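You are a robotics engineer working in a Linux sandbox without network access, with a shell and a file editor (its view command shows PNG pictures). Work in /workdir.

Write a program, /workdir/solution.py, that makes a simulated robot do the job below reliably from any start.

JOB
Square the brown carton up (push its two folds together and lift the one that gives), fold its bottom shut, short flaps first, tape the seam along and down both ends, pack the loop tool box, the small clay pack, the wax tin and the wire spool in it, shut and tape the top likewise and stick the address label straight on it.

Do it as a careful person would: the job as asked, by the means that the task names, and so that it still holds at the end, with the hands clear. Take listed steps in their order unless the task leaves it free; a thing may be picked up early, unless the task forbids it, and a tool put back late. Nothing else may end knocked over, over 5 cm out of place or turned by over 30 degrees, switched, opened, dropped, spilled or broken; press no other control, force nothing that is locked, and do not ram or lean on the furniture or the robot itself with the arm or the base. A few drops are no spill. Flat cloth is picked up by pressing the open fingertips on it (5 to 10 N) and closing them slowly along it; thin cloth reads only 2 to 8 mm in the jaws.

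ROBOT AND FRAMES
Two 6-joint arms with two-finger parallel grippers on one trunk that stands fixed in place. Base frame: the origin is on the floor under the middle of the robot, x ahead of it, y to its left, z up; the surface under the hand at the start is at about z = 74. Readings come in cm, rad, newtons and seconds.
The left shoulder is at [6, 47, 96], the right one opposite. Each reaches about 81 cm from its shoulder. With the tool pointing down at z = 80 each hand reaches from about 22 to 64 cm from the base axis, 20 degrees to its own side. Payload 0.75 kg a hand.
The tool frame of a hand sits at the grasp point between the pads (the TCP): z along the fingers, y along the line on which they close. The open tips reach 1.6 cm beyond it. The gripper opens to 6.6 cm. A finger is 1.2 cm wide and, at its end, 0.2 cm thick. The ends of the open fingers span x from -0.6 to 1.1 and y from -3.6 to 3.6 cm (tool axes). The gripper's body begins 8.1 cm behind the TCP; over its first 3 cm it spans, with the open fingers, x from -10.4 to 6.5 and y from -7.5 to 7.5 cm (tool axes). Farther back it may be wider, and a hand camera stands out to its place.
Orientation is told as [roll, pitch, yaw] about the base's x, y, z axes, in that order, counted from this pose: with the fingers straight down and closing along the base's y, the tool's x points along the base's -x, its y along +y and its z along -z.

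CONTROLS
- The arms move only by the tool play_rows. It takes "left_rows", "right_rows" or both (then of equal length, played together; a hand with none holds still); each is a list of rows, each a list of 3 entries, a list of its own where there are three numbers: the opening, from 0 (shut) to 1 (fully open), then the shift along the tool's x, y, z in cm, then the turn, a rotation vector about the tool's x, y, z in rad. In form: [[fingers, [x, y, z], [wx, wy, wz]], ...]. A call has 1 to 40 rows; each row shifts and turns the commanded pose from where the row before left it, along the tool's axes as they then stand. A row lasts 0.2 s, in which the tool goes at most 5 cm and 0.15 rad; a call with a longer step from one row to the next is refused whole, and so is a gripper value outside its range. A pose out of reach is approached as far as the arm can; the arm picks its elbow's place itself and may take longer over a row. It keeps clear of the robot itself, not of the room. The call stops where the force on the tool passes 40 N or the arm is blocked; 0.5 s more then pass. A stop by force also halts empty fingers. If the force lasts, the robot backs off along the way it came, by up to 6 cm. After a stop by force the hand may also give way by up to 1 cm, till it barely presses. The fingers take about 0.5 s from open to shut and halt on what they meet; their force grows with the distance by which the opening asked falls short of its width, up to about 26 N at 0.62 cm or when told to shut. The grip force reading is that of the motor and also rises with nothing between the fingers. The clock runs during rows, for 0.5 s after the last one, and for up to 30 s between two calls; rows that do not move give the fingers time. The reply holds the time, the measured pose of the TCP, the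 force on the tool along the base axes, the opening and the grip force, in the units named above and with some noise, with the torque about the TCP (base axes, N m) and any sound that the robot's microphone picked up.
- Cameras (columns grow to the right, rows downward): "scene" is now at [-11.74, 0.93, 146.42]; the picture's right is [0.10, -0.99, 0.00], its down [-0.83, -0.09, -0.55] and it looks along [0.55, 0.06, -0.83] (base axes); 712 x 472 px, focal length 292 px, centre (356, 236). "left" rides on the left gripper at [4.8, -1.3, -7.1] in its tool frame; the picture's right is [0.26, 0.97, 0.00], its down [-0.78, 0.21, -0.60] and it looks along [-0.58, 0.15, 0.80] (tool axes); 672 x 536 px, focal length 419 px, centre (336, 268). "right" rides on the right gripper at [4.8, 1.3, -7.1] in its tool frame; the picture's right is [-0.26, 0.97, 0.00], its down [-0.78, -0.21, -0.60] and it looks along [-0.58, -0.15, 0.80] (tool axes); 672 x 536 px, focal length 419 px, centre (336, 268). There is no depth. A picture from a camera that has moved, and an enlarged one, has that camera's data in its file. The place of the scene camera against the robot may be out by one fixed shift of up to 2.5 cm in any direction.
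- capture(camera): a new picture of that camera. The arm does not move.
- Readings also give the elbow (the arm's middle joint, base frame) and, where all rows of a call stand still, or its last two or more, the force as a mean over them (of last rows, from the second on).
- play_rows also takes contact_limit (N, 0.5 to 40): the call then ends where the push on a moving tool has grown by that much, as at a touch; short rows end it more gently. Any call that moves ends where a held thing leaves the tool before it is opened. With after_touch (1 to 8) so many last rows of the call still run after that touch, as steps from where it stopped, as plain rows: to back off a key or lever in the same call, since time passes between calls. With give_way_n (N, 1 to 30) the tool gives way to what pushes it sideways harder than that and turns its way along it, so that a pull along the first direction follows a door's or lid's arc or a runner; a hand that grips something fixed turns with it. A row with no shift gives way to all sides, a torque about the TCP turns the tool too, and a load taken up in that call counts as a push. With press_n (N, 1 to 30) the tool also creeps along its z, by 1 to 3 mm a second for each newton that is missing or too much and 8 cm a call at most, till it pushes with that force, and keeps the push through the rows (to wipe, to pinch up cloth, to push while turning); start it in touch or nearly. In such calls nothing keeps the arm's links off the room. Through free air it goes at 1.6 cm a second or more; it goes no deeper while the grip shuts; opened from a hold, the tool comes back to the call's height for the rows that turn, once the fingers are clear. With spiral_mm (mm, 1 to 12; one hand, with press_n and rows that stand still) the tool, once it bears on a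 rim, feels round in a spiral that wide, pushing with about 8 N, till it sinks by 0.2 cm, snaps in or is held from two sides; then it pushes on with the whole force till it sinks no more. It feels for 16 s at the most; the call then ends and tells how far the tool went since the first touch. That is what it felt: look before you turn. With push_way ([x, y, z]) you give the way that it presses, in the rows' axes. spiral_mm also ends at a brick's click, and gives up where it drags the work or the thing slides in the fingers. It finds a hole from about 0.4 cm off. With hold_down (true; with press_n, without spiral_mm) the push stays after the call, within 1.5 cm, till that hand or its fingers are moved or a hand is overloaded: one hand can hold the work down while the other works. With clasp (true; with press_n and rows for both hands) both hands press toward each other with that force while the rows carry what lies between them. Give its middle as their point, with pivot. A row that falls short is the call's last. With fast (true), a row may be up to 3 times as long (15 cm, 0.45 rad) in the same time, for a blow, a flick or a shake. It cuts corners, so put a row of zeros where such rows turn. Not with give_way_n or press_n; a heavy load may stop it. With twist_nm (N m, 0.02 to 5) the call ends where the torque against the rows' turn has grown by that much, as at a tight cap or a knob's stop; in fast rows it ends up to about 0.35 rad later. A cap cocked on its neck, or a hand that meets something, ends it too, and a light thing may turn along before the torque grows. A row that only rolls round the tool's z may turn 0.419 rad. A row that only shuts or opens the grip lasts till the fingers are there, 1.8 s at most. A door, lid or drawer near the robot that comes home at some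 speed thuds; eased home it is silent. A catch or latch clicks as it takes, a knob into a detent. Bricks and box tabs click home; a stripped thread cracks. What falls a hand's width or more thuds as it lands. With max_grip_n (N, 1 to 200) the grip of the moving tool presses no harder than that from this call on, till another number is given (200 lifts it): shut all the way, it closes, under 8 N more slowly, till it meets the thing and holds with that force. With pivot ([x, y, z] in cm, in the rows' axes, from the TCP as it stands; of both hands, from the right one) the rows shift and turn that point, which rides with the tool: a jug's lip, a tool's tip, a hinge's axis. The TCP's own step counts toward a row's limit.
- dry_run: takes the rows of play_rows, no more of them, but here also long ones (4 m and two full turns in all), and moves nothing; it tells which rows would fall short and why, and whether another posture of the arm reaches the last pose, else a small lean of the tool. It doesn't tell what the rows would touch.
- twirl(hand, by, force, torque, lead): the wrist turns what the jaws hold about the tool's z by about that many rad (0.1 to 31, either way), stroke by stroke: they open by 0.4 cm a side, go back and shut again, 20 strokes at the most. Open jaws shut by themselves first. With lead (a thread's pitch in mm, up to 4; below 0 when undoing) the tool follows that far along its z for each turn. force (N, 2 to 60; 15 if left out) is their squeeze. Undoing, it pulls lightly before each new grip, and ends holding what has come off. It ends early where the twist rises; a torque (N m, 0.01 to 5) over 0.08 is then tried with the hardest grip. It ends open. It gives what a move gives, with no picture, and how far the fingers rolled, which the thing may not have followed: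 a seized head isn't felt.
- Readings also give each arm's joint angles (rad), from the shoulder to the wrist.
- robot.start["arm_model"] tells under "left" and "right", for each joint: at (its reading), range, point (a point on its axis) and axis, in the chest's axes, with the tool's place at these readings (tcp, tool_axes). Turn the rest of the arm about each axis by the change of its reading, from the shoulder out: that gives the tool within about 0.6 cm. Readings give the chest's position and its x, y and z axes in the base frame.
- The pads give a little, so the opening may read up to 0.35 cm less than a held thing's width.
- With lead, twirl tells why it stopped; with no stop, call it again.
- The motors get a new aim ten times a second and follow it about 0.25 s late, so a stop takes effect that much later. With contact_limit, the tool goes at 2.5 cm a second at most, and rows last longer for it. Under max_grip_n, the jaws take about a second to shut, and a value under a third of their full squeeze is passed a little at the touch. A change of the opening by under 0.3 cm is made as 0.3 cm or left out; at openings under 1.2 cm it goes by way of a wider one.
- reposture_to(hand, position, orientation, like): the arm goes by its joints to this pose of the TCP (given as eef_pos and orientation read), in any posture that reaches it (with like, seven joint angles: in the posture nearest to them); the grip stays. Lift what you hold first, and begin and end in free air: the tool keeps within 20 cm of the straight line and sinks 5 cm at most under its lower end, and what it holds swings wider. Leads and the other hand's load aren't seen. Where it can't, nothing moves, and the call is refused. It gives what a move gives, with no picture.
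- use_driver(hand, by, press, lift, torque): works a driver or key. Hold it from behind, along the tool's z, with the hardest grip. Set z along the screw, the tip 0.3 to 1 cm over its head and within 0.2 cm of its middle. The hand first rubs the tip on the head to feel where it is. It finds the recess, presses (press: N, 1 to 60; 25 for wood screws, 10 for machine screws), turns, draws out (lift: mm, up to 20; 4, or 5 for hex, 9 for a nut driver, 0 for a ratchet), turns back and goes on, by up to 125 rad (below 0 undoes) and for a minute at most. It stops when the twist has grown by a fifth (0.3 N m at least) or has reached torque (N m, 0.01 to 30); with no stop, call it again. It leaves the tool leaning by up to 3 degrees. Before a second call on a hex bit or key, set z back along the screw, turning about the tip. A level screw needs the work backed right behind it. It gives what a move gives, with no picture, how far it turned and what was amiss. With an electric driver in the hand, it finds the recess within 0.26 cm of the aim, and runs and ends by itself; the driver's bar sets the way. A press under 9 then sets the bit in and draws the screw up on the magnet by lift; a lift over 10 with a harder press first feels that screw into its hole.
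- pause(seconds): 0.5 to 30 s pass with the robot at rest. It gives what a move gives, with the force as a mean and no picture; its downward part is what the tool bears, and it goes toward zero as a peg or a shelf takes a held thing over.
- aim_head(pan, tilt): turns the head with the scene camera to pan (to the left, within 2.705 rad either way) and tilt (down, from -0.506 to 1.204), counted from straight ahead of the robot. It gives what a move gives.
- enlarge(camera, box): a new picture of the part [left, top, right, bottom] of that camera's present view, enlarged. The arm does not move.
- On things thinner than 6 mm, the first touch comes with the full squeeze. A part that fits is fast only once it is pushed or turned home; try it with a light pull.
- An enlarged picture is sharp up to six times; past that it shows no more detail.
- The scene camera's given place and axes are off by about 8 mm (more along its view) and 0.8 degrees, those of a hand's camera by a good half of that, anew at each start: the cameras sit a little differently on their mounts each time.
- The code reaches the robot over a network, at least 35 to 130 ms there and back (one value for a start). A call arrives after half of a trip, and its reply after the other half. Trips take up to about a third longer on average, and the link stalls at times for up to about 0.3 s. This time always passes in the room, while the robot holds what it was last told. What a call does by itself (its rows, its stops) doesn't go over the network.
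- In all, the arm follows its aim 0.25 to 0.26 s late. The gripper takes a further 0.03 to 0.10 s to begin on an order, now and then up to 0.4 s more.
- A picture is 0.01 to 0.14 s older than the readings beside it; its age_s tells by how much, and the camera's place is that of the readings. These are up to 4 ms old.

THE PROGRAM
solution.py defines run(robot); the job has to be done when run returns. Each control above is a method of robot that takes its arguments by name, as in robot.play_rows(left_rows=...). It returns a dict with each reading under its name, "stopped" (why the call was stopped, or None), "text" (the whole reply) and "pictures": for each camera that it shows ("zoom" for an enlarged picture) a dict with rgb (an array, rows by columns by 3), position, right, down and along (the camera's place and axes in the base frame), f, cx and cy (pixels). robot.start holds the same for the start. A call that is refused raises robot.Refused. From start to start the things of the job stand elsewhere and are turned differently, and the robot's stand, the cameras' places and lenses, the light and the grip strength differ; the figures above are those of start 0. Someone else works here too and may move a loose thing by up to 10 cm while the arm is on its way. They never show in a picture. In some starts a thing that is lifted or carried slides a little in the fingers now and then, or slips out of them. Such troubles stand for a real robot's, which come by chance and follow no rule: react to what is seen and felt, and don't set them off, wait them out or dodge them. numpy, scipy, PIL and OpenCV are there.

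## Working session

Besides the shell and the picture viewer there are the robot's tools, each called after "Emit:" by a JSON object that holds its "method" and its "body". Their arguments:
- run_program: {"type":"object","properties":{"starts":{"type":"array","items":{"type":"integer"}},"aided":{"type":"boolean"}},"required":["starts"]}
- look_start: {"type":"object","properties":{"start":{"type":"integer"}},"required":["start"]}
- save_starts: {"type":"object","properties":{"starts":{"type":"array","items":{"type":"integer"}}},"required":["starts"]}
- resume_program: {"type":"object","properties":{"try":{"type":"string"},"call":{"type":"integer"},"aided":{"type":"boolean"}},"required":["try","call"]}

Start 0 reads:
time_s: 0.0
left_eef_pos: [40.12, 30.65, 102.22]
left_orientation: [0.007, 0.01, -0.002]
left_contact_force: [0.5, -0.4, 0.5]
left_wrist_torque: [-0.03, 0.03, 0.03]
left_width: 6.61
left_grasp_force: 0.1
left_joint angles: [0.447, 0.079, 0.0, 1.602, 0.0, 1.475, 0.445]
left_elbow: [13.51, 43.41, 125.38]
right_eef_pos: [27.72, -8.48, 106.85]
right_orientation: [-0.012, 0.005, 0.0]
right_contact_force: [0.3, -0.3, 0.0]
right_wrist_torque: [0.02, 0.0, 0.01]
right_width: 6.61
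right_grasp_force: 0.1
right_joint angles: [1.058, 0.307, 0.0, 1.127, 0.0, 1.719, 1.056]
right_elbow: [13.3, -34.08, 122.81]
chest position: [0.01, 0.02, 96.01]
chest axes: [[1.0, 0.0, 0.0], [0.0, 1.0, 0.0], [0.0, 0.0, 1.0]]
head pan, tilt: [0.103, 0.986]
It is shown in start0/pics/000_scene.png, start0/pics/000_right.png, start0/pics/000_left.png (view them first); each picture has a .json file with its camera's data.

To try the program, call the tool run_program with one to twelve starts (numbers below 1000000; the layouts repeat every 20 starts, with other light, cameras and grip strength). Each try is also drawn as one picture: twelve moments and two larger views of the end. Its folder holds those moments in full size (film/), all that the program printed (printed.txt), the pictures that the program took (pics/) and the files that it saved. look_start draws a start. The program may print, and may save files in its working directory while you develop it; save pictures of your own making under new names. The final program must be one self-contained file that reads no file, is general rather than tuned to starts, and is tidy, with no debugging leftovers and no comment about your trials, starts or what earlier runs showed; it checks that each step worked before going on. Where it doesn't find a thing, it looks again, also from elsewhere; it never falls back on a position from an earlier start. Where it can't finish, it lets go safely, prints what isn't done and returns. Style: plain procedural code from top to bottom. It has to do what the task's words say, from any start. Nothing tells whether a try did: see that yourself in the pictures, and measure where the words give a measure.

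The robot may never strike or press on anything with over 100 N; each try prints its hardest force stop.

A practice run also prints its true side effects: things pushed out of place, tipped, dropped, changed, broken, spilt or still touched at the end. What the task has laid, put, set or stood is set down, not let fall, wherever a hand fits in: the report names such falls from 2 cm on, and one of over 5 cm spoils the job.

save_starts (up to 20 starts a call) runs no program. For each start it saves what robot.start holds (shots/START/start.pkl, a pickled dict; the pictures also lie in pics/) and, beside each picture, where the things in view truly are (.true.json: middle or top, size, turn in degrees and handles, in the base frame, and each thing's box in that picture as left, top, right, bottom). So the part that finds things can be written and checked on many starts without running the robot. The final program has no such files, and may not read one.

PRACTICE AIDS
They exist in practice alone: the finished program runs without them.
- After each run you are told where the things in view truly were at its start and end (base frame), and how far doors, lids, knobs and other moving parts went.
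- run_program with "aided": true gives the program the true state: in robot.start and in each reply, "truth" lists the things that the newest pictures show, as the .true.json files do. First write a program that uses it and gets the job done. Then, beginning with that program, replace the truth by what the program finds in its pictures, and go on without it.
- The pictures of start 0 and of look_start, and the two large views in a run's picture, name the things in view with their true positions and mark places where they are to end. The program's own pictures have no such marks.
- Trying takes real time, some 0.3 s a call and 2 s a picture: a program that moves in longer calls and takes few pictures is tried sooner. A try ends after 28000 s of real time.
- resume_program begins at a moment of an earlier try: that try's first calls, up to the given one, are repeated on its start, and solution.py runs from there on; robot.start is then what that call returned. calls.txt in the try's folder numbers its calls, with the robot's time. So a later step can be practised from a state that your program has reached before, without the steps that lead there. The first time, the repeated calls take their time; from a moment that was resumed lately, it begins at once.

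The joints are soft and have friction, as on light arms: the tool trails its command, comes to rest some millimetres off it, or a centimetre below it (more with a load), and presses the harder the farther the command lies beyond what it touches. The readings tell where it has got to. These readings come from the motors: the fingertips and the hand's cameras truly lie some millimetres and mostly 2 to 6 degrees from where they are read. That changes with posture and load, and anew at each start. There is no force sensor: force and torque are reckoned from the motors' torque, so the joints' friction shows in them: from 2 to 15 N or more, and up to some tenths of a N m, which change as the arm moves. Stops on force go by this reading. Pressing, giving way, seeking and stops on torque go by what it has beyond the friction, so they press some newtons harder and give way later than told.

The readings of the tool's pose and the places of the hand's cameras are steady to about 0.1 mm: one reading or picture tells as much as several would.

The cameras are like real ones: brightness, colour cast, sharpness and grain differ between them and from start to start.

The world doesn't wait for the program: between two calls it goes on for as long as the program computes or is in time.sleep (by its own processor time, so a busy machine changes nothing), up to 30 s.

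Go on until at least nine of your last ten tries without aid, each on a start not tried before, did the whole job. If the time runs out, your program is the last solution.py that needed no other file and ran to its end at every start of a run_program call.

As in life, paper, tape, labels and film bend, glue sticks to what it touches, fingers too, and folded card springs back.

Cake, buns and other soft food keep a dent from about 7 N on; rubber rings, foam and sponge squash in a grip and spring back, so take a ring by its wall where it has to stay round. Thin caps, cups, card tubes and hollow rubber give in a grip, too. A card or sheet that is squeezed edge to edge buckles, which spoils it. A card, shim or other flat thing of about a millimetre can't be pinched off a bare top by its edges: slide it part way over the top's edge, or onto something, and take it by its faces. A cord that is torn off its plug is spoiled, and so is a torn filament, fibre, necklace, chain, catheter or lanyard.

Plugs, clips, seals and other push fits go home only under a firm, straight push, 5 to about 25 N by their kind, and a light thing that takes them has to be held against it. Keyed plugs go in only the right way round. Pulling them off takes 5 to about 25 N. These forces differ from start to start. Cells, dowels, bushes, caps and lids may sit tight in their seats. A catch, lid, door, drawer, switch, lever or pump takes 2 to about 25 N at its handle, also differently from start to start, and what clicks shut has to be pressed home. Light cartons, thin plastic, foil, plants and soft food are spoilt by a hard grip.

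```bash
cd /workdir; ls -laR . | head -50; cat start0/pics/*.json; nproc; free -g; python3 -V
```

```text
.:
total 16
drwxr-xr-x  4 agent agent 4096 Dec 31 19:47 .
drwxr-xr-x 22 root  root  4096 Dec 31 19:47 ..
drwxr-xr-x  2 agent agent 4096 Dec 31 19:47 pics
drwxr-xr-x  3 agent agent 4096 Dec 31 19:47 start0

./pics:
total 8
drwxr-xr-x 2 agent agent 4096 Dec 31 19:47 .
drwxr-xr-x 4 agent agent 4096 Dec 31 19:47 ..

./start0:
total 12
drwxr-xr-x 3 agent agent 4096 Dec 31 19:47 .
drwxr-xr-x 4 agent agent 4096 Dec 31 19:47 ..
drwxr-xr-x 2 agent agent 4096 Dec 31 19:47 pics

./start0/pics:
total 1520
drwxr-xr-x 2 agent agent   4096 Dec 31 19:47 .
drwxr-xr-x 3 agent agent   4096 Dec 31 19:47 ..
-rw-r--r-- 1 agent agent    195 Jan  1  1970 000_left.json
-rw-r--r-- 1 agent agent 472882 Jan  1  1970 000_left.png
-rw-r--r-- 1 agent agent    197 Jan  1  1970 000_right.json
-rw-r--r-- 1 agent agent 564036 Jan  1  1970 000_right.png
-rw-r--r-- 1 agent agent    195 Jan  1  1970 000_scene.json
-rw-r--r-- 1 agent agent 492135 Jan  1  1970 000_scene.png
{"position": [35.44, 29.39, 109.33], "right": [-0.2541, 0.9671, 0.0081], "down": [0.7823, 0.2006, 0.5897], "along": [0.5688, 0.1561, -0.8076], "f": 419.3, "cx": 336.0, "cy": 268.0, "age_s": 0.14}{"position": [23.02, -7.14, 114.06], "right": [0.2557, 0.9666, -0.0131], "down": [0.7784, -0.1978, 0.5958], "along": [0.5733, -0.1625, -0.803], "f": 419.3, "cx": 336.0, "cy": 268.0, "age_s": 0.142}{"position": [-11.74, 0.93, 146.42], "right": [0.1031, -0.9947, 0.0], "down": [-0.8297, -0.086, -0.5516], "along": [0.5486, 0.0568, -0.8341], "f": 292.4, "cx": 356.0, "cy": 236.0, "age_s": 0.112}2
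               total        used        free      shared  buff/cache   available
Mem:               3           0           3           0           0           3
Swap:              0           0           0
Python 3.13.15
```

View /workdir/start0/pics/000_scene.png

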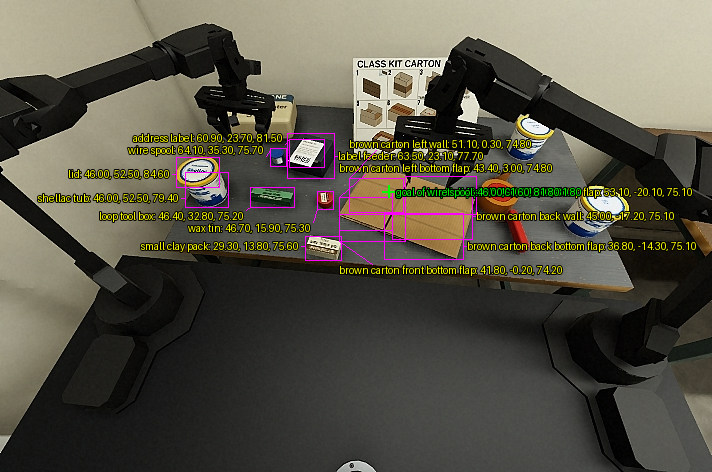

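View /workdir/start0/pics/000_left.png

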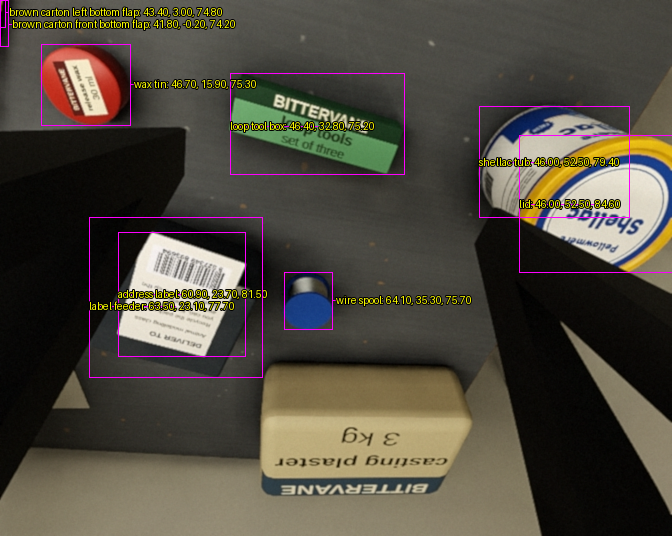

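View /workdir/start0/pics/000_right.png

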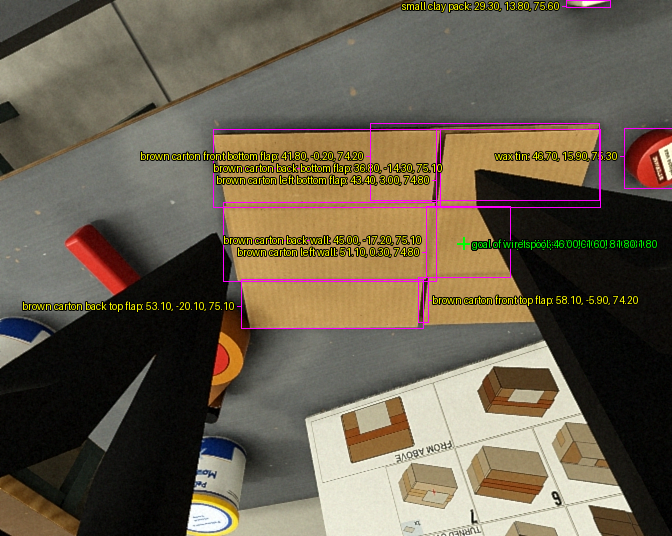

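Emit:
{"method": "save_starts", "body": {"starts": [0,1,2,3,4,5,6,7,8,9,10,11,12,13,14,15,16,17,18,19]}}

```text
shots/0: start.pkl, pics/000_scene.true.json, pics/000_right.true.json, pics/000_left.true.json
shots/1: start.pkl, pics/000_scene.true.json, pics/000_right.true.json, pics/000_left.true.json
shots/2: start.pkl, pics/000_scene.true.json, pics/000_right.true.json, pics/000_left.true.json
shots/3: start.pkl, pics/000_scene.true.json, pics/000_right.true.json, pics/000_left.true.json
shots/4: start.pkl, pics/000_scene.true.json, pics/000_right.true.json, pics/000_left.true.json
shots/5: start.pkl, pics/000_scene.true.json, pics/000_right.true.json, pics/000_left.true.json
shots/6: start.pkl, pics/000_scene.true.json, pics/000_right.true.json, pics/000_left.true.json
shots/7: start.pkl, pics/000_scene.true.json, pics/000_right.true.json, pics/000_left.true.json
shots/8: start.pkl, pics/000_scene.true.json, pics/000_right.true.json, pics/000_left.true.json
shots/9: start.pkl, pics/000_scene.true.json, pics/000_right.true.json, pics/000_left.true.json
shots/10: start.pkl, pics/000_scene.true.json, pics/000_right.true.json, pics/000_left.true.json
shots/11: start.pkl, pics/000_scene.true.json, pics/000_right.true.json, pics/000_left.true.json
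shots/12: start.pkl, pics/000_scene.true.json, pics/000_right.true.json, pics/000_left.true.json
shots/13: start.pkl, pics/000_scene.true.json, pics/000_right.true.json, pics/000_left.true.json
shots/14: start.pkl, pics/000_scene.true.json, pics/000_right.true.json, pics/000_left.true.json
shots/15: start.pkl, pics/000_scene.true.json, pics/000_right.true.json, pics/000_left.true.json
shots/16: start.pkl, pics/000_scene.true.json, pics/000_right.true.json, pics/000_left.true.json
shots/17: start.pkl, pics/000_scene.true.json, pics/000_right.true.json, pics/000_left.true.json
shots/18: start.pkl, pics/000_scene.true.json, pics/000_right.true.json, pics/000_left.true.json
shots/19: start.pkl, pics/000_scene.true.json, pics/000_right.true.json, pics/000_left.true.json
```

Emit:
{"method": "look_start", "body": {"start": 1}}

```text
time_s: 0.0
left_eef_pos: [36.68, 20.19, 100.03]
left_orientation: [0.009, 0.007, -0.002]
left_contact_force: [0.1, 0.9, 0.5]
left_wrist_torque: [-0.06, 0.01, 0.04]
left_width: 6.61
left_grasp_force: 0.1
left_joint angles: [0.719, 0.183, 0.0, 1.536, -0.002, 1.435, 0.717]
left_elbow: [14.5, 39.57, 124.4]
right_eef_pos: [39.04, -15.03, 97.09]
right_orientation: [-0.01, 0.009, 0.0]
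right_contact_force: [-0.3, -0.2, 0.5]
right_wrist_torque: [0.01, -0.01, 0.01]
right_width: 6.61
right_grasp_force: 0.0
right_joint angles: [0.77, 0.377, 0.0, 1.349, -0.002, 1.429, 0.768]
right_elbow: [17.9, -35.5, 121.7]
chest position: [0.0, 0.01, 96.0]
chest axes: [[1.0, 0.0, 0.0], [0.0, 1.0, 0.0], [0.0, 0.0, 1.0]]
head pan, tilt: [-0.199, 1.016]
pictures: runs/002_start1/pics/000_scene.png, runs/002_start1/pics/000_right.png, runs/002_start1/pics/000_left.png
```

```bash
cd /workdir; ls -R shots/0 runs; cat shots/0/pics/000_scene.true.json; echo; cat shots/0/pics/000_right.true.json; python3 -c "
import pickle
d=pickle.load(open('shots/0/start.pkl','rb'))
for k,v in d.items():
    if k=='pictures':
        for c,p in v.items(): print(c,{a:(b if a!='rgb' else b.shape) for a,b in p.items()})
    else: print(k,repr(v))
"; pip list 2>/dev/null
```

```text
runs:
002_start1

runs/002_start1:
pics

runs/002_start1/pics:
000_left.json
000_left.png
000_right.json
000_right.png
000_scene.json
000_scene.png

shots/0:
pics
start.pkl

shots/0/pics:
000_left.json
000_left.png
000_left.true.json
000_right.json
000_right.png
000_right.true.json
000_scene.json
000_scene.png
000_scene.true.json
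{"time_s": 0.0, "things": [{"name": "loop tool box", "centre": [46.4, 32.8, 75.2], "size": [13.0, 3.8, 2.4], "yaw": 85.0, "tilt": 0, "foot_top_z": [74.0, 76.4], "box": [250, 187, 294, 207]}, {"name": "brown carton inside", "top": [46.0, -1.6, 81.8], "size": [20.8, 13.8], "yaw": -110.0}, {"name": "small clay pack", "centre": [29.3, 13.8, 75.6], "size": [9.0, 4.5, 3.2], "yaw": 82.0, "tilt": 0, "foot_top_z": [74.0, 77.2], "box": [305, 236, 341, 260]}, {"name": "wax tin", "centre": [46.7, 15.9, 75.3], "size": [5.1, 5.1, 2.6], "yaw": -165.0, "tilt": 0, "foot_top_z": [74.0, 76.6], "box": [317, 191, 333, 209]}, {"name": "wire spool", "centre": [64.1, 35.3, 75.7], "size": [4.8, 4.8, 3.4], "yaw": 173.0, "tilt": 0, "foot_top_z": [74.0, 77.4], "box": [270, 148, 286, 166]}, {"name": "address label", "centre": [60.9, 23.7, 81.5], "size": [7.6, 11.4, 0.0], "yaw": -104.0, "tilt": 0, "foot_top_z": [81.4, 81.6], "box": [289, 139, 324, 167]}, {"name": "lid", "centre": [46.0, 52.5, 84.6], "size": [11.8, 11.8, 1.0], "yaw": -90.0, "tilt": 0, "foot_top_z": [84.1, 85.1], "box": [176, 157, 219, 187]}, {"name": "shellac tub", "centre": [46.0, 52.5, 79.4], "size": [11.0, 11.0, 10.7], "yaw": -90.0, "tilt": 0, "foot_top_z": [74.0, 84.7], "box": [185, 172, 228, 207]}, {"name": "brown carton back bottom flap", "centre": [36.8, -14.3, 75.1], "handles": [[32.8, -16.7, 75.1]], "moves": "turns", "axis": [-0.33, -0.94, 0.0], "pivot": [40.4, -15.6, 75.1], "now": 0.0, "shut_open": [90.0, 0.0], "box": [384, 213, 463, 259]}, {"name": "label feeder", "centre": [63.5, 23.1, 77.7], "size": [12.0, 11.8, 7.5], "yaw": -104.0, "tilt": 0, "foot_top_z": [74.0, 81.5], "box": [287, 133, 334, 178]}, {"name": "brown carton front bottom flap", "centre": [41.8, -0.2, 74.2], "handles": [[40.2, 4.2, 74.2]], "moves": "turns",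 "axis": [0.33, 0.94, 0.0], "pivot": [45.4, -1.4, 74.2], "now": 0.0, "shut_open": [90.0, 0.0], "box": [339, 214, 405, 241]}, {"name": "brown carton back wall", "centre": [45.0, -17.2, 75.1], "moves": "turns", "axis": [-0.94, 0.33, 0.0], "pivot": [41.3, -27.5, 74.9], "now": 178.0, "shut_open": [90.0, 0.0], "box": [392, 191, 472, 239]}, {"name": "brown carton left bottom flap", "centre": [43.4, 3.0, 74.8], "handles": [[39.8, 1.8, 74.9]], "moves": "turns", "axis": [-0.33, -0.94, 0.03], "pivot": [47.0, 1.7, 74.8], "now": 0.0, "shut_open": [90.0, 0.0], "box": [339, 197, 392, 230]}, {"name": "brown carton left wall", "centre": [51.1, 0.3, 74.8], "moves": "turns", "axis": [-0.94, 0.33, 0.0], "pivot": [48.6, -6.8, 74.9], "now": 2.0, "shut_open": [90.0, 0.0], "box": [349, 178, 403, 212]}, {"name": "brown carton back top flap", "centre": [53.1, -20.1, 75.1], "handles": [[55.9, -21.0, 75.1]], "moves": "turns", "axis": [0.33, 0.94, 0.0], "pivot": [49.5, -18.8, 75.1], "now": 0.0, "shut_open": [90.0, 0.0], "box": [405, 176, 476, 214]}, {"name": "brown carton front top flap", "centre": [58.1, -5.9, 74.2], "handles": [[60.9, -6.9, 74.2]], "moves": "turns", "axis": [-0.33, -0.94, 0.0], "pivot": [54.5, -4.6, 74.2], "now": 0.0, "shut_open": [90.0, 0.0]}]}
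{"time_s": 0.0, "things": [{"name": "loop tool box", "centre": [46.4, 32.8, 75.2], "size": [13.0, 3.8, 2.4], "yaw": 85.0, "tilt": 0, "foot_top_z": [74.0, 76.4]}, {"name": "brown carton inside", "top": [46.0, -1.6, 81.8], "size": [20.8, 13.8], "yaw": -110.0}, {"name": "small clay pack", "centre": [29.3, 13.8, 75.6], "size": [9.0, 4.5, 3.2], "yaw": 82.0, "tilt": 0, "foot_top_z": [74.0, 77.2], "box": [566, 0, 610, 7]}, {"name": "wax tin", "centre": [46.7, 15.9, 75.3], "size": [5.1, 5.1, 2.6], "yaw": -165.0, "tilt": 0, "foot_top_z": [74.0, 76.6], "box": [624, 128, 672, 188]}, {"name": "wire spool", "centre": [64.1, 35.3, 75.7], "size": [4.8, 4.8, 3.4], "yaw": 173.0, "tilt": 0, "foot_top_z": [74.0, 77.4]}, {"name": "address label", "centre": [60.9, 23.7, 81.5], "size": [7.6, 11.4, 0.0], "yaw": -104.0, "tilt": 0, "foot_top_z": [81.4, 81.6]}, {"name": "lid", "centre": [46.0, 52.5, 84.6], "size": [11.8, 11.8, 1.0], "yaw": -90.0, "tilt": 0, "foot_top_z": [84.1, 85.1]}, {"name": "shellac tub", "centre": [46.0, 52.5, 79.4], "size": [11.0, 11.0, 10.7], "yaw": -90.0, "tilt": 0, "foot_top_z": [74.0, 84.7]}, {"name": "brown carton back bottom flap", "centre": [36.8, -14.3, 75.1], "handles": [[32.8, -16.7, 75.1]], "moves": "turns", "axis": [-0.33, -0.94, 0.0], "pivot": [40.4, -15.6, 75.1], "now": 0.0, "shut_open": [90.0, 0.0], "box": [213, 129, 440, 207]}, {"name": "label feeder", "centre": [63.5, 23.1, 77.7], "size": [12.0, 11.8, 7.5], "yaw": -104.0, "tilt": 0, "foot_top_z": [74.0, 81.5]}, {"name": "brown carton front bottom flap", "centre": [41.8, -0.2, 74.2], "handles": [[40.2, 4.2, 74.2]], "moves": "turns", "axis": [0.33, 0.94, 0.0], "pivot": [45.4, -1.4, 74.2], "now": 0.0, "shut_open": [90.0, 0.0], "box": [370, 123, 599, 200]}, {"name": "brown carton back wall", "centre": [45.0, -17.2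, 75.1], "moves": "turns", "axis": [-0.94, 0.33, 0.0], "pivot": [41.3, -27.5, 74.9], "now": 178.0, "shut_open": [90.0, 0.0], "box": [223, 202, 436, 281]}, {"name": "brown carton left bottom flap", "centre": [43.4, 3.0, 74.8], "handles": [[39.8, 1.8, 74.9]], "moves": "turns", "axis": [-0.33, -0.94, 0.03], "pivot": [47.0, 1.7, 74.8], "now": 0.0, "shut_open": [90.0, 0.0], "box": [436, 129, 600, 207]}, {"name": "brown carton left wall", "centre": [51.1, 0.3, 74.8], "moves": "turns", "axis": [-0.94, 0.33, 0.0], "pivot": [48.6, -6.8, 74.9], "now": 2.0, "shut_open": [90.0, 0.0], "box": [426, 206, 510, 277]}, {"name": "brown carton back top flap", "centre": [53.1, -20.1, 75.1], "handles": [[55.9, -21.0, 75.1]], "moves": "turns", "axis": [0.33, 0.94, 0.0], "pivot": [49.5, -18.8, 75.1], "now": 0.0, "shut_open": [90.0, 0.0], "box": [241, 279, 423, 328]}, {"name": "brown carton front top flap", "centre": [58.1, -5.9, 74.2], "handles": [[60.9, -6.9, 74.2]], "moves": "turns", "axis": [-0.33, -0.94, 0.0], "pivot": [54.5, -4.6, 74.2], "now": 0.0, "shut_open": [90.0, 0.0], "box": [418, 277, 428, 322]}]}stopped None
text 'time_s: 0.0\nleft_eef_pos: [40.12, 30.65, 102.22]\nleft_orientation: [0.007, 0.01, -0.002]\nleft_contact_force: [0.5, -0.4, 0.5]\nleft_wrist_torque: [-0.03, 0.03, 0.03]\nleft_width: 6.61\nleft_grasp_force: 0.1\nleft_joint angles: [0.447, 0.079, 0.0, 1.602, 0.0, 1.475, 0.445]\nleft_elbow: [13.51, 43.41, 125.38]\nright_eef_pos: [27.72, -8.48, 106.85]\nright_orientation: [-0.012, 0.005, 0.0]\nright_contact_force: [0.3, -0.3, 0.0]\nright_wrist_torque: [0.02, 0.0, 0.01]\nright_width: 6.61\nright_grasp_force: 0.1\nright_joint angles: [1.058, 0.307, 0.0, 1.127, 0.0, 1.719, 1.056]\nright_elbow: [13.3, -34.08, 122.81]\nchest position: [0.01, 0.02, 96.01]\nchest axes: [[1.0, 0.0,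 0.0], [0.0, 1.0, 0.0], [0.0, 0.0, 1.0]]\nhead pan, tilt: [0.103, 0.986]'
time_s 0.0
left_eef_pos [40.12, 30.65, 102.22]
left_orientation [0.007, 0.01, -0.002]
left_contact_force [0.5, -0.4, 0.5]
left_wrist_torque [-0.03, 0.03, 0.03]
left_width 6.61
left_grasp_force 0.1
left_joint angles [0.447, 0.079, 0.0, 1.602, 0.0, 1.475, 0.445]
left_elbow [13.51, 43.41, 125.38]
right_eef_pos [27.72, -8.48, 106.85]
right_orientation [-0.012, 0.005, 0.0]
right_contact_force [0.3, -0.3, 0.0]
right_wrist_torque [0.02, 0.0, 0.01]
right_width 6.61
right_grasp_force 0.1
right_joint angles [1.058, 0.307, 0.0, 1.127, 0.0, 1.719, 1.056]
right_elbow [13.3, -34.08, 122.81]
chest position [0.01, 0.02, 96.01]
chest axes [[1.0, 0.0, 0.0], [0.0, 1.0, 0.0], [0.0, 0.0, 1.0]]
head pan, tilt [0.103, 0.986]
scene {'position': array([-11.74,   0.93, 146.42]), 'right': array([ 0.1031, -0.9947,  0.    ]), 'down': array([-0.8297, -0.086 , -0.5516]), 'along': array([ 0.5486,  0.0568, -0.8341]), 'f': 292.4, 'cx': 356.0, 'cy': 236.0, 'age_s': 0.112, 'rgb': (472, 712, 3)}
right {'position': array([ 23.02,  -7.14, 114.06]), 'right': array([ 0.2557,  0.9666, -0.0131]), 'down': array([ 0.7784, -0.1978,  0.5958]), 'along': array([ 0.5733, -0.1625, -0.803 ]), 'f': 419.3, 'cx': 336.0, 'cy': 268.0, 'age_s': 0.142, 'rgb': (536, 672, 3)}
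left {'position': array([ 35.44,  29.39, 109.33]), 'right': array([-0.2541,  0.9671,  0.0081]), 'down': array([0.7823, 0.2006, 0.5897]), 'along': array([ 0.5688,  0.1561, -0.8076]), 'f': 419.3, 'cx': 336.0, 'cy': 268.0, 'age_s': 0.14, 'rgb': (536, 672, 3)}
arm_model {'left': {'at': [0.44768, 0.07767, 0.0, 1.60221, -0.00035, 1.47515, 0.44541], 'range': [[-3.05433, 3.05433], [-1.81514, 1.22173], [0.0, 0.0], [0.03491, 3.10669], [-3.05433, 3.05433], [-1.8326, 2.19911], [-3.05433, 3.05433]], 'point': [[6.0, 47.0, -4.8], [6.0, 47.0, 0.0], [6.0, 47.0, 0.0], [13.45, 43.42, 29.45], [31.37, 34.82, 27.27], [40.33, 30.52, 26.18], [40.21, 30.58, 15.71]], 'axis': [[0.0, 0.0, -1.0], [0.4328, 0.9015, 0.0], [0.0, 0.0, 0.0], [0.4328, 0.9015, 0.0], [-0.8961, 0.4302, 0.1088], [0.4328, 0.9015, 0.0004], [0.0119, -0.0062, 0.9999]], 'slides': [False, False, False, False, False, False, False], 'tcp': [40.1, 30.64, 6.21], 'tool_axes': [[-0.9999, 0.0014, 0.0111], [0.0015, 1.0, 0.0062], [-0.0111, 0.0062, -0.9999]]}, 'right': {'at': [1.05767, 0.30805, 0.0, 1.12836, -0.00035, 1.71845, 1.05592], 'range': [[-3.05433, 3.05433], [-1.81514, 1.22173], [0.0, 0.0], [0.03491, 3.10669], [-3.05433, 3.05433], [-1.8326, 2.19911], [-3.05433, 3.05433]], 'point': [[6.0, -47.0, -4.81], [6.0, -47.0, 0.0], [6.0, -47.0, 0.0], [13.25, -34.13, 26.78], [22.98, -16.87, 29.46], [27.85, -8.23, 30.8], [27.78, -8.36, 20.33]], 'axis': [[0.0, 0.0, 1.0], [-0.8712, 0.491, 0.0], [0.0, 0.0, 0.0], [-0.8712, 0.491, 0.0], [0.4865, 0.8633, 0.134], [-0.8712, 0.491, -0.0004], [-0.0062, -0.0118, -0.9999]], 'slides': [False, False, False, False, False, False, False], 'tcp': [27.73, -8.47, 10.83], 'tool_axes': [[-1.0, -0.0008, 0.0054], [-0.0009, 0.9999, -0.0118], [-0.0054, -0.0118, -0.9999]]}}
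```

View /workdir/runs/002_start1/pics/000_scene.png

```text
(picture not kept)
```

```bash
cd /workdir; mkdir -p v; python3 -c "
from PIL import Image
import json
for k in range(2):
    W=Image.new('RGB',(3*600,4*300))
    for j,i in enumerate(range(10*k,10*k+10)):
        im=Image.open(f'shots/{i}/pics/000_scene.png').crop((56,30,656,330))
        W.paste(im,((j%3)*600,(j//3)*300))
    W.save(f'v/m{k}.png')
for i in range(20):
    T={}
    for c in ['scene','left','right']:
        for t in json.load(open(f'shots/{i}/pics/000_{c}.true.json'))['things']: T[t['name']]=t
    print(i)
    for n,t in T.items():
        if 'flap' in n or 'wall' in n or n=='lid': continue
        print('   ',n,t.get('centre',t.get('top')),t.get('size'),t.get('yaw'))
"
```

```text
0
    loop tool box [46.4, 32.8, 75.2] [13.0, 3.8, 2.4] 85.0
    brown carton inside [46.0, -1.6, 81.8] [20.8, 13.8] -110.0
    small clay pack [29.3, 13.8, 75.6] [9.0, 4.5, 3.2] 82.0
    wax tin [46.7, 15.9, 75.3] [5.1, 5.1, 2.6] -165.0
    wire spool [64.1, 35.3, 75.7] [4.8, 4.8, 3.4] 173.0
    address label [60.9, 23.7, 81.5] [7.6, 11.4, 0.0] -104.0
    shellac tub [46.0, 52.5, 79.4] [11.0, 11.0, 10.7] -90.0
    label feeder [63.5, 23.1, 77.7] [12.0, 11.8, 7.5] -104.0
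1
    brown carton [46.1, -10.1, 74.2] [22.0, 9.6, 0.4] -80.0
    loop tool box [43.2, 26.8, 75.2] [13.0, 3.8, 2.4] 101.0
    brown carton inside [42.0, -10.9, 81.8] [20.8, 13.8] -80.0
    small clay pack [36.1, 14.3, 75.6] [9.0, 4.5, 3.2] -170.0
    wax tin [32.1, 5.7, 75.3] [5.1, 5.1, 2.6] -168.0
    wire spool [56.7, 23.4, 75.7] [4.8, 4.8, 3.4] 171.0
    address label [59.7, 6.8, 81.5] [7.6, 11.4, 0.0] -80.0
2
    loop tool box [50.3, 21.0, 75.2] [13.0, 3.8, 2.4] 1.0
    brown carton inside [46.1, -11.4, 81.8] [20.8, 13.8] -114.0
    small clay pack [46.2, 11.0, 75.6] [9.0, 4.5, 3.2] 69.0
    wax tin [44.5, 29.7, 75.3] [5.1, 5.1, 2.6] -152.0
    wire spool [63.4, 33.4, 75.7] [4.8, 4.8, 3.4] -176.0
    address label [63.4, 15.1, 81.5] [7.6, 11.4, 0.0] -78.0
    shellac tub [51.0, 42.5, 79.4] [11.0, 11.0, 10.7] -90.0
3
    brown carton [45.1, -12.6, 74.2] [22.0, 9.6, 0.4] -91.0
    loop tool box [35.9, 27.6, 75.2] [13.0, 3.8, 2.4] 18.0
    brown carton inside [40.9, -12.6, 81.8] [20.8, 13.8] -91.0
    small clay pack [49.7, 19.0, 75.6] [9.0, 4.5, 3.2] 4.0
    wax tin [47.7, 9.2, 75.3] [5.1, 5.1, 2.6] 6.0
    wire spool [40.6, 11.6, 75.7] [4.8, 4.8, 3.4] -81.0
    address label [62.2, 14.0, 81.5] [7.6, 11.4, 0.0] -90.0
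4
    brown carton [36.7, -13.4, 74.2] [22.0, 9.6, 0.4] -68.0
    loop tool box [40.3, 20.0, 75.2] [13.0, 3.8, 2.4] 6.0
    brown carton inside [32.8, -15.0, 81.8] [20.8, 13.8] -68.0
    small clay pack [42.4, 32.2, 75.6] [9.0, 4.5, 3.2] -3.0
    wax tin [33.5, 11.7, 75.3] [5.1, 5.1, 2.6] 110.0
    wire spool [32.1, 27.7, 75.7] [4.8, 4.8, 3.4] 2.0
    address label [58.5, 19.2, 81.5] [7.6, 11.4, 0.0] -104.0
5
    brown carton [38.8, -6.3, 74.2] [22.0, 9.6, 0.4] -69.0
    loop tool box [42.8, 19.4, 75.2] [13.0, 3.8, 2.4] -95.0
    brown carton inside [34.9, -7.8, 81.8] [20.8, 13.8] -69.0
    small clay pack [29.7, 13.9, 75.6] [9.0, 4.5, 3.2] 61.0
    wax tin [33.9, 30.2, 75.3] [5.1, 5.1, 2.6] -60.0
    wire spool [53.4, 39.9, 75.7] [4.8, 4.8, 3.4] 54.0
    address label [54.7, 15.0, 81.5] [7.6, 11.4, 0.0] -67.0
6
    brown carton [43.0, -10.7, 74.2] [22.0, 9.6, 0.4] -80.0
    loop tool box [42.2, 18.3, 75.2] [13.0, 3.8, 2.4] 100.0
    brown carton inside [38.9, -11.4, 81.8] [20.8, 13.8] -80.0
    small clay pack [31.9, 14.1, 75.6] [9.0, 4.5, 3.2] -54.0
    wax tin [39.5, 36.2, 75.3] [5.1, 5.1, 2.6] -137.0
    wire spool [30.4, 30.6, 75.7] [4.8, 4.8, 3.4] 36.0
    address label [55.0, 20.1, 81.5] [7.6, 11.4, 0.0] -83.0
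    shellac tub [41.0, 47.5, 79.4] [11.0, 11.0, 10.7] -90.0
7
    brown carton [40.6, -8.0, 74.2] [22.0, 9.6, 0.4] -65.0
    loop tool box [40.3, 17.1, 75.2] [13.0, 3.8, 2.4] -104.0
    brown carton inside [36.8, -9.8, 81.8] [20.8, 13.8] -65.0
    small clay pack [50.1, 35.8, 75.6] [9.0, 4.5, 3.2] -172.0
    wax tin [29.6, 9.2, 75.3] [5.1, 5.1, 2.6] 97.0
    wire spool [30.0, 25.2, 75.7] [4.8, 4.8, 3.4] -90.0
    address label [53.6, 18.5, 81.5] [7.6, 11.4, 0.0] -54.0
    label feeder [55.7, 20.1, 77.7] [12.0, 11.8, 7.5] -54.0
    shellac tub [41.0, 47.5, 79.4] [11.0, 11.0, 10.7] -90.0
8
    brown carton [40.3, -16.3, 74.2] [22.0, 9.6, 0.4] -86.0
    loop tool box [48.5, 5.4, 75.2] [13.0, 3.8, 2.4] 103.0
    brown carton inside [36.1, -16.6, 81.8] [20.8, 13.8] -86.0
    small clay pack [30.3, 6.2, 75.6] [9.0, 4.5, 3.2] -55.0
    wax tin [55.2, 26.5, 75.3] [5.1, 5.1, 2.6] -163.0
    wire spool [44.1, 20.2, 75.7] [4.8, 4.8, 3.4] -122.0
    address label [57.2, 7.3, 81.5] [7.6, 11.4, 0.0] -95.0
    label feeder [59.8, 7.1, 77.7] [12.0, 11.8, 7.5] -95.0
    shellac tub [41.0, 37.5, 79.4] [11.0, 11.0, 10.7] -90.0
9
    loop tool box [33.8, 10.9, 75.2] [13.0, 3.8, 2.4] 12.0
    brown carton inside [33.6, -12.7, 81.8] [20.8, 13.8] -76.0
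    small clay pack [58.3, 37.4, 75.6] [9.0, 4.5, 3.2] -20.0
    wax tin [38.6, 20.4, 75.3] [5.1, 5.1, 2.6] 109.0
    wire spool [34.5, 31.1, 75.7] [4.8, 4.8, 3.4] 176.0
    address label [49.4, 16.7, 81.5] [7.6, 11.4, 0.0] -65.0
    label feeder [51.8, 17.8, 77.7] [12.0, 11.8, 7.5] -65.0
    shellac tub [41.0, 47.5, 79.4] [11.0, 11.0, 10.7] -90.0
10
    loop tool box [42.5, 21.7, 75.2] [13.0, 3.8, 2.4] -135.0
    brown carton inside [43.7, -3.4, 81.8] [20.8, 13.8] -142.0
    small clay pack [34.4, 9.8, 75.6] [9.0, 4.5, 3.2] -152.0
    wax tin [29.3, 34.7, 75.3] [5.1, 5.1, 2.6] 20.0
    wire spool [39.2, 32.2, 75.7] [4.8, 4.8, 3.4] -14.0
    address label [56.8, 20.9, 81.5] [7.6, 11.4, 0.0] -91.0
    shellac tub [41.0, 47.5, 79.4] [11.0, 11.0, 10.7] -90.0
    label feeder [59.4, 20.9, 77.7] [12.0, 11.8, 7.5] -91.0
11
    brown carton [41.9, -7.3, 74.2] [22.0, 9.6, 0.4] -70.0
    loop tool box [61.0, 6.2, 75.2] [13.0, 3.8, 2.4] 21.0
    brown carton inside [37.9, -8.8, 81.8] [20.8, 13.8] -70.0
    small clay pack [39.3, 14.5, 75.6] [9.0, 4.5, 3.2] 167.0
    wax tin [47.5, 24.2, 75.3] [5.1, 5.1, 2.6] 33.0
    wire spool [41.5, 35.9, 75.7] [4.8, 4.8, 3.4] -100.0
    address label [64.5, 23.0, 81.5] [7.6, 11.4, 0.0] -105.0
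    shellac tub [51.0, 47.5, 79.4] [11.0, 11.0, 10.7] -90.0
12
    brown carton [46.8, -9.1, 74.2] [22.0, 9.6, 0.4] -77.0
    loop tool box [45.8, 16.2, 75.2] [13.0, 3.8, 2.4] 32.0
    brown carton inside [42.7, -10.0, 81.8] [20.8, 13.8] -77.0
    small clay pack [32.6, 15.7, 75.6] [9.0, 4.5, 3.2] 1.0
    wax tin [33.3, 30.4, 75.3] [5.1, 5.1, 2.6] -177.0
    wire spool [54.8, 31.3, 75.7] [4.8, 4.8, 3.4] -152.0
    address label [59.9, 14.1, 81.5] [7.6, 11.4, 0.0] -76.0
    shellac tub [46.0, 47.5, 79.4] [11.0, 11.0, 10.7] -90.0
    label feeder [62.4, 14.8, 77.7] [12.0, 11.8, 7.5] -76.0
13
    brown carton [42.2, -6.5, 74.2] [22.0, 9.6, 0.4] -59.0
    loop tool box [55.9, 34.5, 75.2] [13.0, 3.8, 2.4] 171.0
    brown carton inside [38.6, -8.6, 81.8] [20.8, 13.8] -59.0
    small clay pack [44.7, 14.4, 75.6] [9.0, 4.5, 3.2] 60.0
    wax tin [33.1, 19.7, 75.3] [5.1, 5.1, 2.6] -53.0
    wire spool [32.7, 39.3, 75.7] [4.8, 4.8, 3.4] 145.0
    address label [60.5, 21.2, 81.5] [7.6, 11.4, 0.0] -94.0
14
    brown carton [46.0, -9.5, 74.2] [22.0, 9.6, 0.4] -90.0
    loop tool box [48.0, 8.7, 75.2] [13.0, 3.8, 2.4] -117.0
    brown carton inside [41.8, -9.5, 81.8] [20.8, 13.8] -90.0
    small clay pack [34.1, 19.3, 75.6] [9.0, 4.5, 3.2] 75.0
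    wax tin [48.3, 25.1, 75.3] [5.1, 5.1, 2.6] -25.0
    wire spool [32.4, 31.4, 75.7] [4.8, 4.8, 3.4] 81.0
    address label [58.0, 15.0, 81.5] [7.6, 11.4, 0.0] -90.0
    shellac tub [46.0, 42.5, 79.4] [11.0, 11.0, 10.7] -90.0
15
    loop tool box [38.7, 16.7, 75.2] [13.0, 3.8, 2.4] -25.0
    brown carton inside [40.3, -11.4, 81.8] [20.8, 13.8] -93.0
    small clay pack [34.4, 29.3, 75.6] [9.0, 4.5, 3.2] -71.0
    wax tin [49.8, 26.8, 75.3] [5.1, 5.1, 2.6] -18.0
    wire spool [38.2, 7.1, 75.7] [4.8, 4.8, 3.4] -124.0
    address label [55.6, 11.7, 81.5] [7.6, 11.4, 0.0] -96.0
    shellac tub [41.0, 42.5, 79.4] [11.0, 11.0, 10.7] -90.0
    label feeder [58.2, 11.5, 77.7] [12.0, 11.8, 7.5] -96.0
16
    loop tool box [35.3, 19.6, 75.2] [13.0, 3.8, 2.4] -62.0
    brown carton inside [52.4, -10.9, 81.8] [20.8, 13.8] -141.0
    small clay pack [34.8, 6.3, 75.6] [9.0, 4.5, 3.2] -125.0
    wax tin [56.8, 24.6, 75.3] [5.1, 5.1, 2.6] -112.0
    wire spool [32.6, 32.6, 75.7] [4.8, 4.8, 3.4] 42.0
    address label [47.0, 12.8, 81.5] [7.6, 11.4, 0.0] -105.0
    label feeder [49.5, 12.1, 77.7] [12.0, 11.8, 7.5] -105.0
    shellac tub [46.0, 42.5, 79.4] [11.0, 11.0, 10.7] -90.0
17
    brown carton [45.6, -11.7, 74.2] [22.0, 9.6, 0.4] -98.0
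    loop tool box [46.5, 9.3, 75.2] [13.0, 3.8, 2.4] 88.0
    brown carton inside [41.4, -11.1, 81.8] [20.8, 13.8] -98.0
    small clay pack [35.8, 16.9, 75.6] [9.0, 4.5, 3.2] -118.0
    wax tin [32.1, 35.3, 75.3] [5.1, 5.1, 2.6] -13.0
    wire spool [54.0, 28.0, 75.7] [4.8, 4.8, 3.4] 33.0
    address label [57.4, 12.9, 81.5] [7.6, 11.4, 0.0] -70.0
    shellac tub [46.0, 42.5, 79.4] [11.0, 11.0, 10.7] -90.0
    label feeder [59.8, 13.8, 77.7] [12.0, 11.8, 7.5] -70.0
18
    loop tool box [44.2, 18.0, 75.2] [13.0, 3.8, 2.4] 78.0
    brown carton inside [37.2, -12.9, 81.8] [20.8, 13.8] -88.0
    small clay pack [33.1, 5.4, 75.6] [9.0, 4.5, 3.2] -74.0
    wax tin [33.5, 16.5, 75.3] [5.1, 5.1, 2.6] -65.0
    wire spool [61.2, 26.8, 75.7] [4.8, 4.8, 3.4] -144.0
    address label [60.3, 8.8, 81.5] [7.6, 11.4, 0.0] -62.0
    red tape gun [48.4, -48.3, 76.9] [30.7, 12.5, 5.8] 5.0
19
    loop tool box [62.6, 32.0, 75.2] [13.0, 3.8, 2.4] 79.0
    brown carton inside [44.1, -5.1, 81.8] [20.8, 13.8] -126.0
    small clay pack [45.7, 31.7, 75.6] [9.0, 4.5, 3.2] 161.0
    wax tin [28.1, 27.8, 75.3] [5.1, 5.1, 2.6] 97.0
    wire spool [31.7, 13.7, 75.7] [4.8, 4.8, 3.4] 171.0
    address label [53.5, 15.0, 81.5] [7.6, 11.4, 0.0] -76.0
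    label feeder [56.0, 15.7, 77.7] [12.0, 11.8, 7.5] -76.0
    shellac tub [41.0, 47.5, 79.4] [11.0, 11.0, 10.7] -90.0
```

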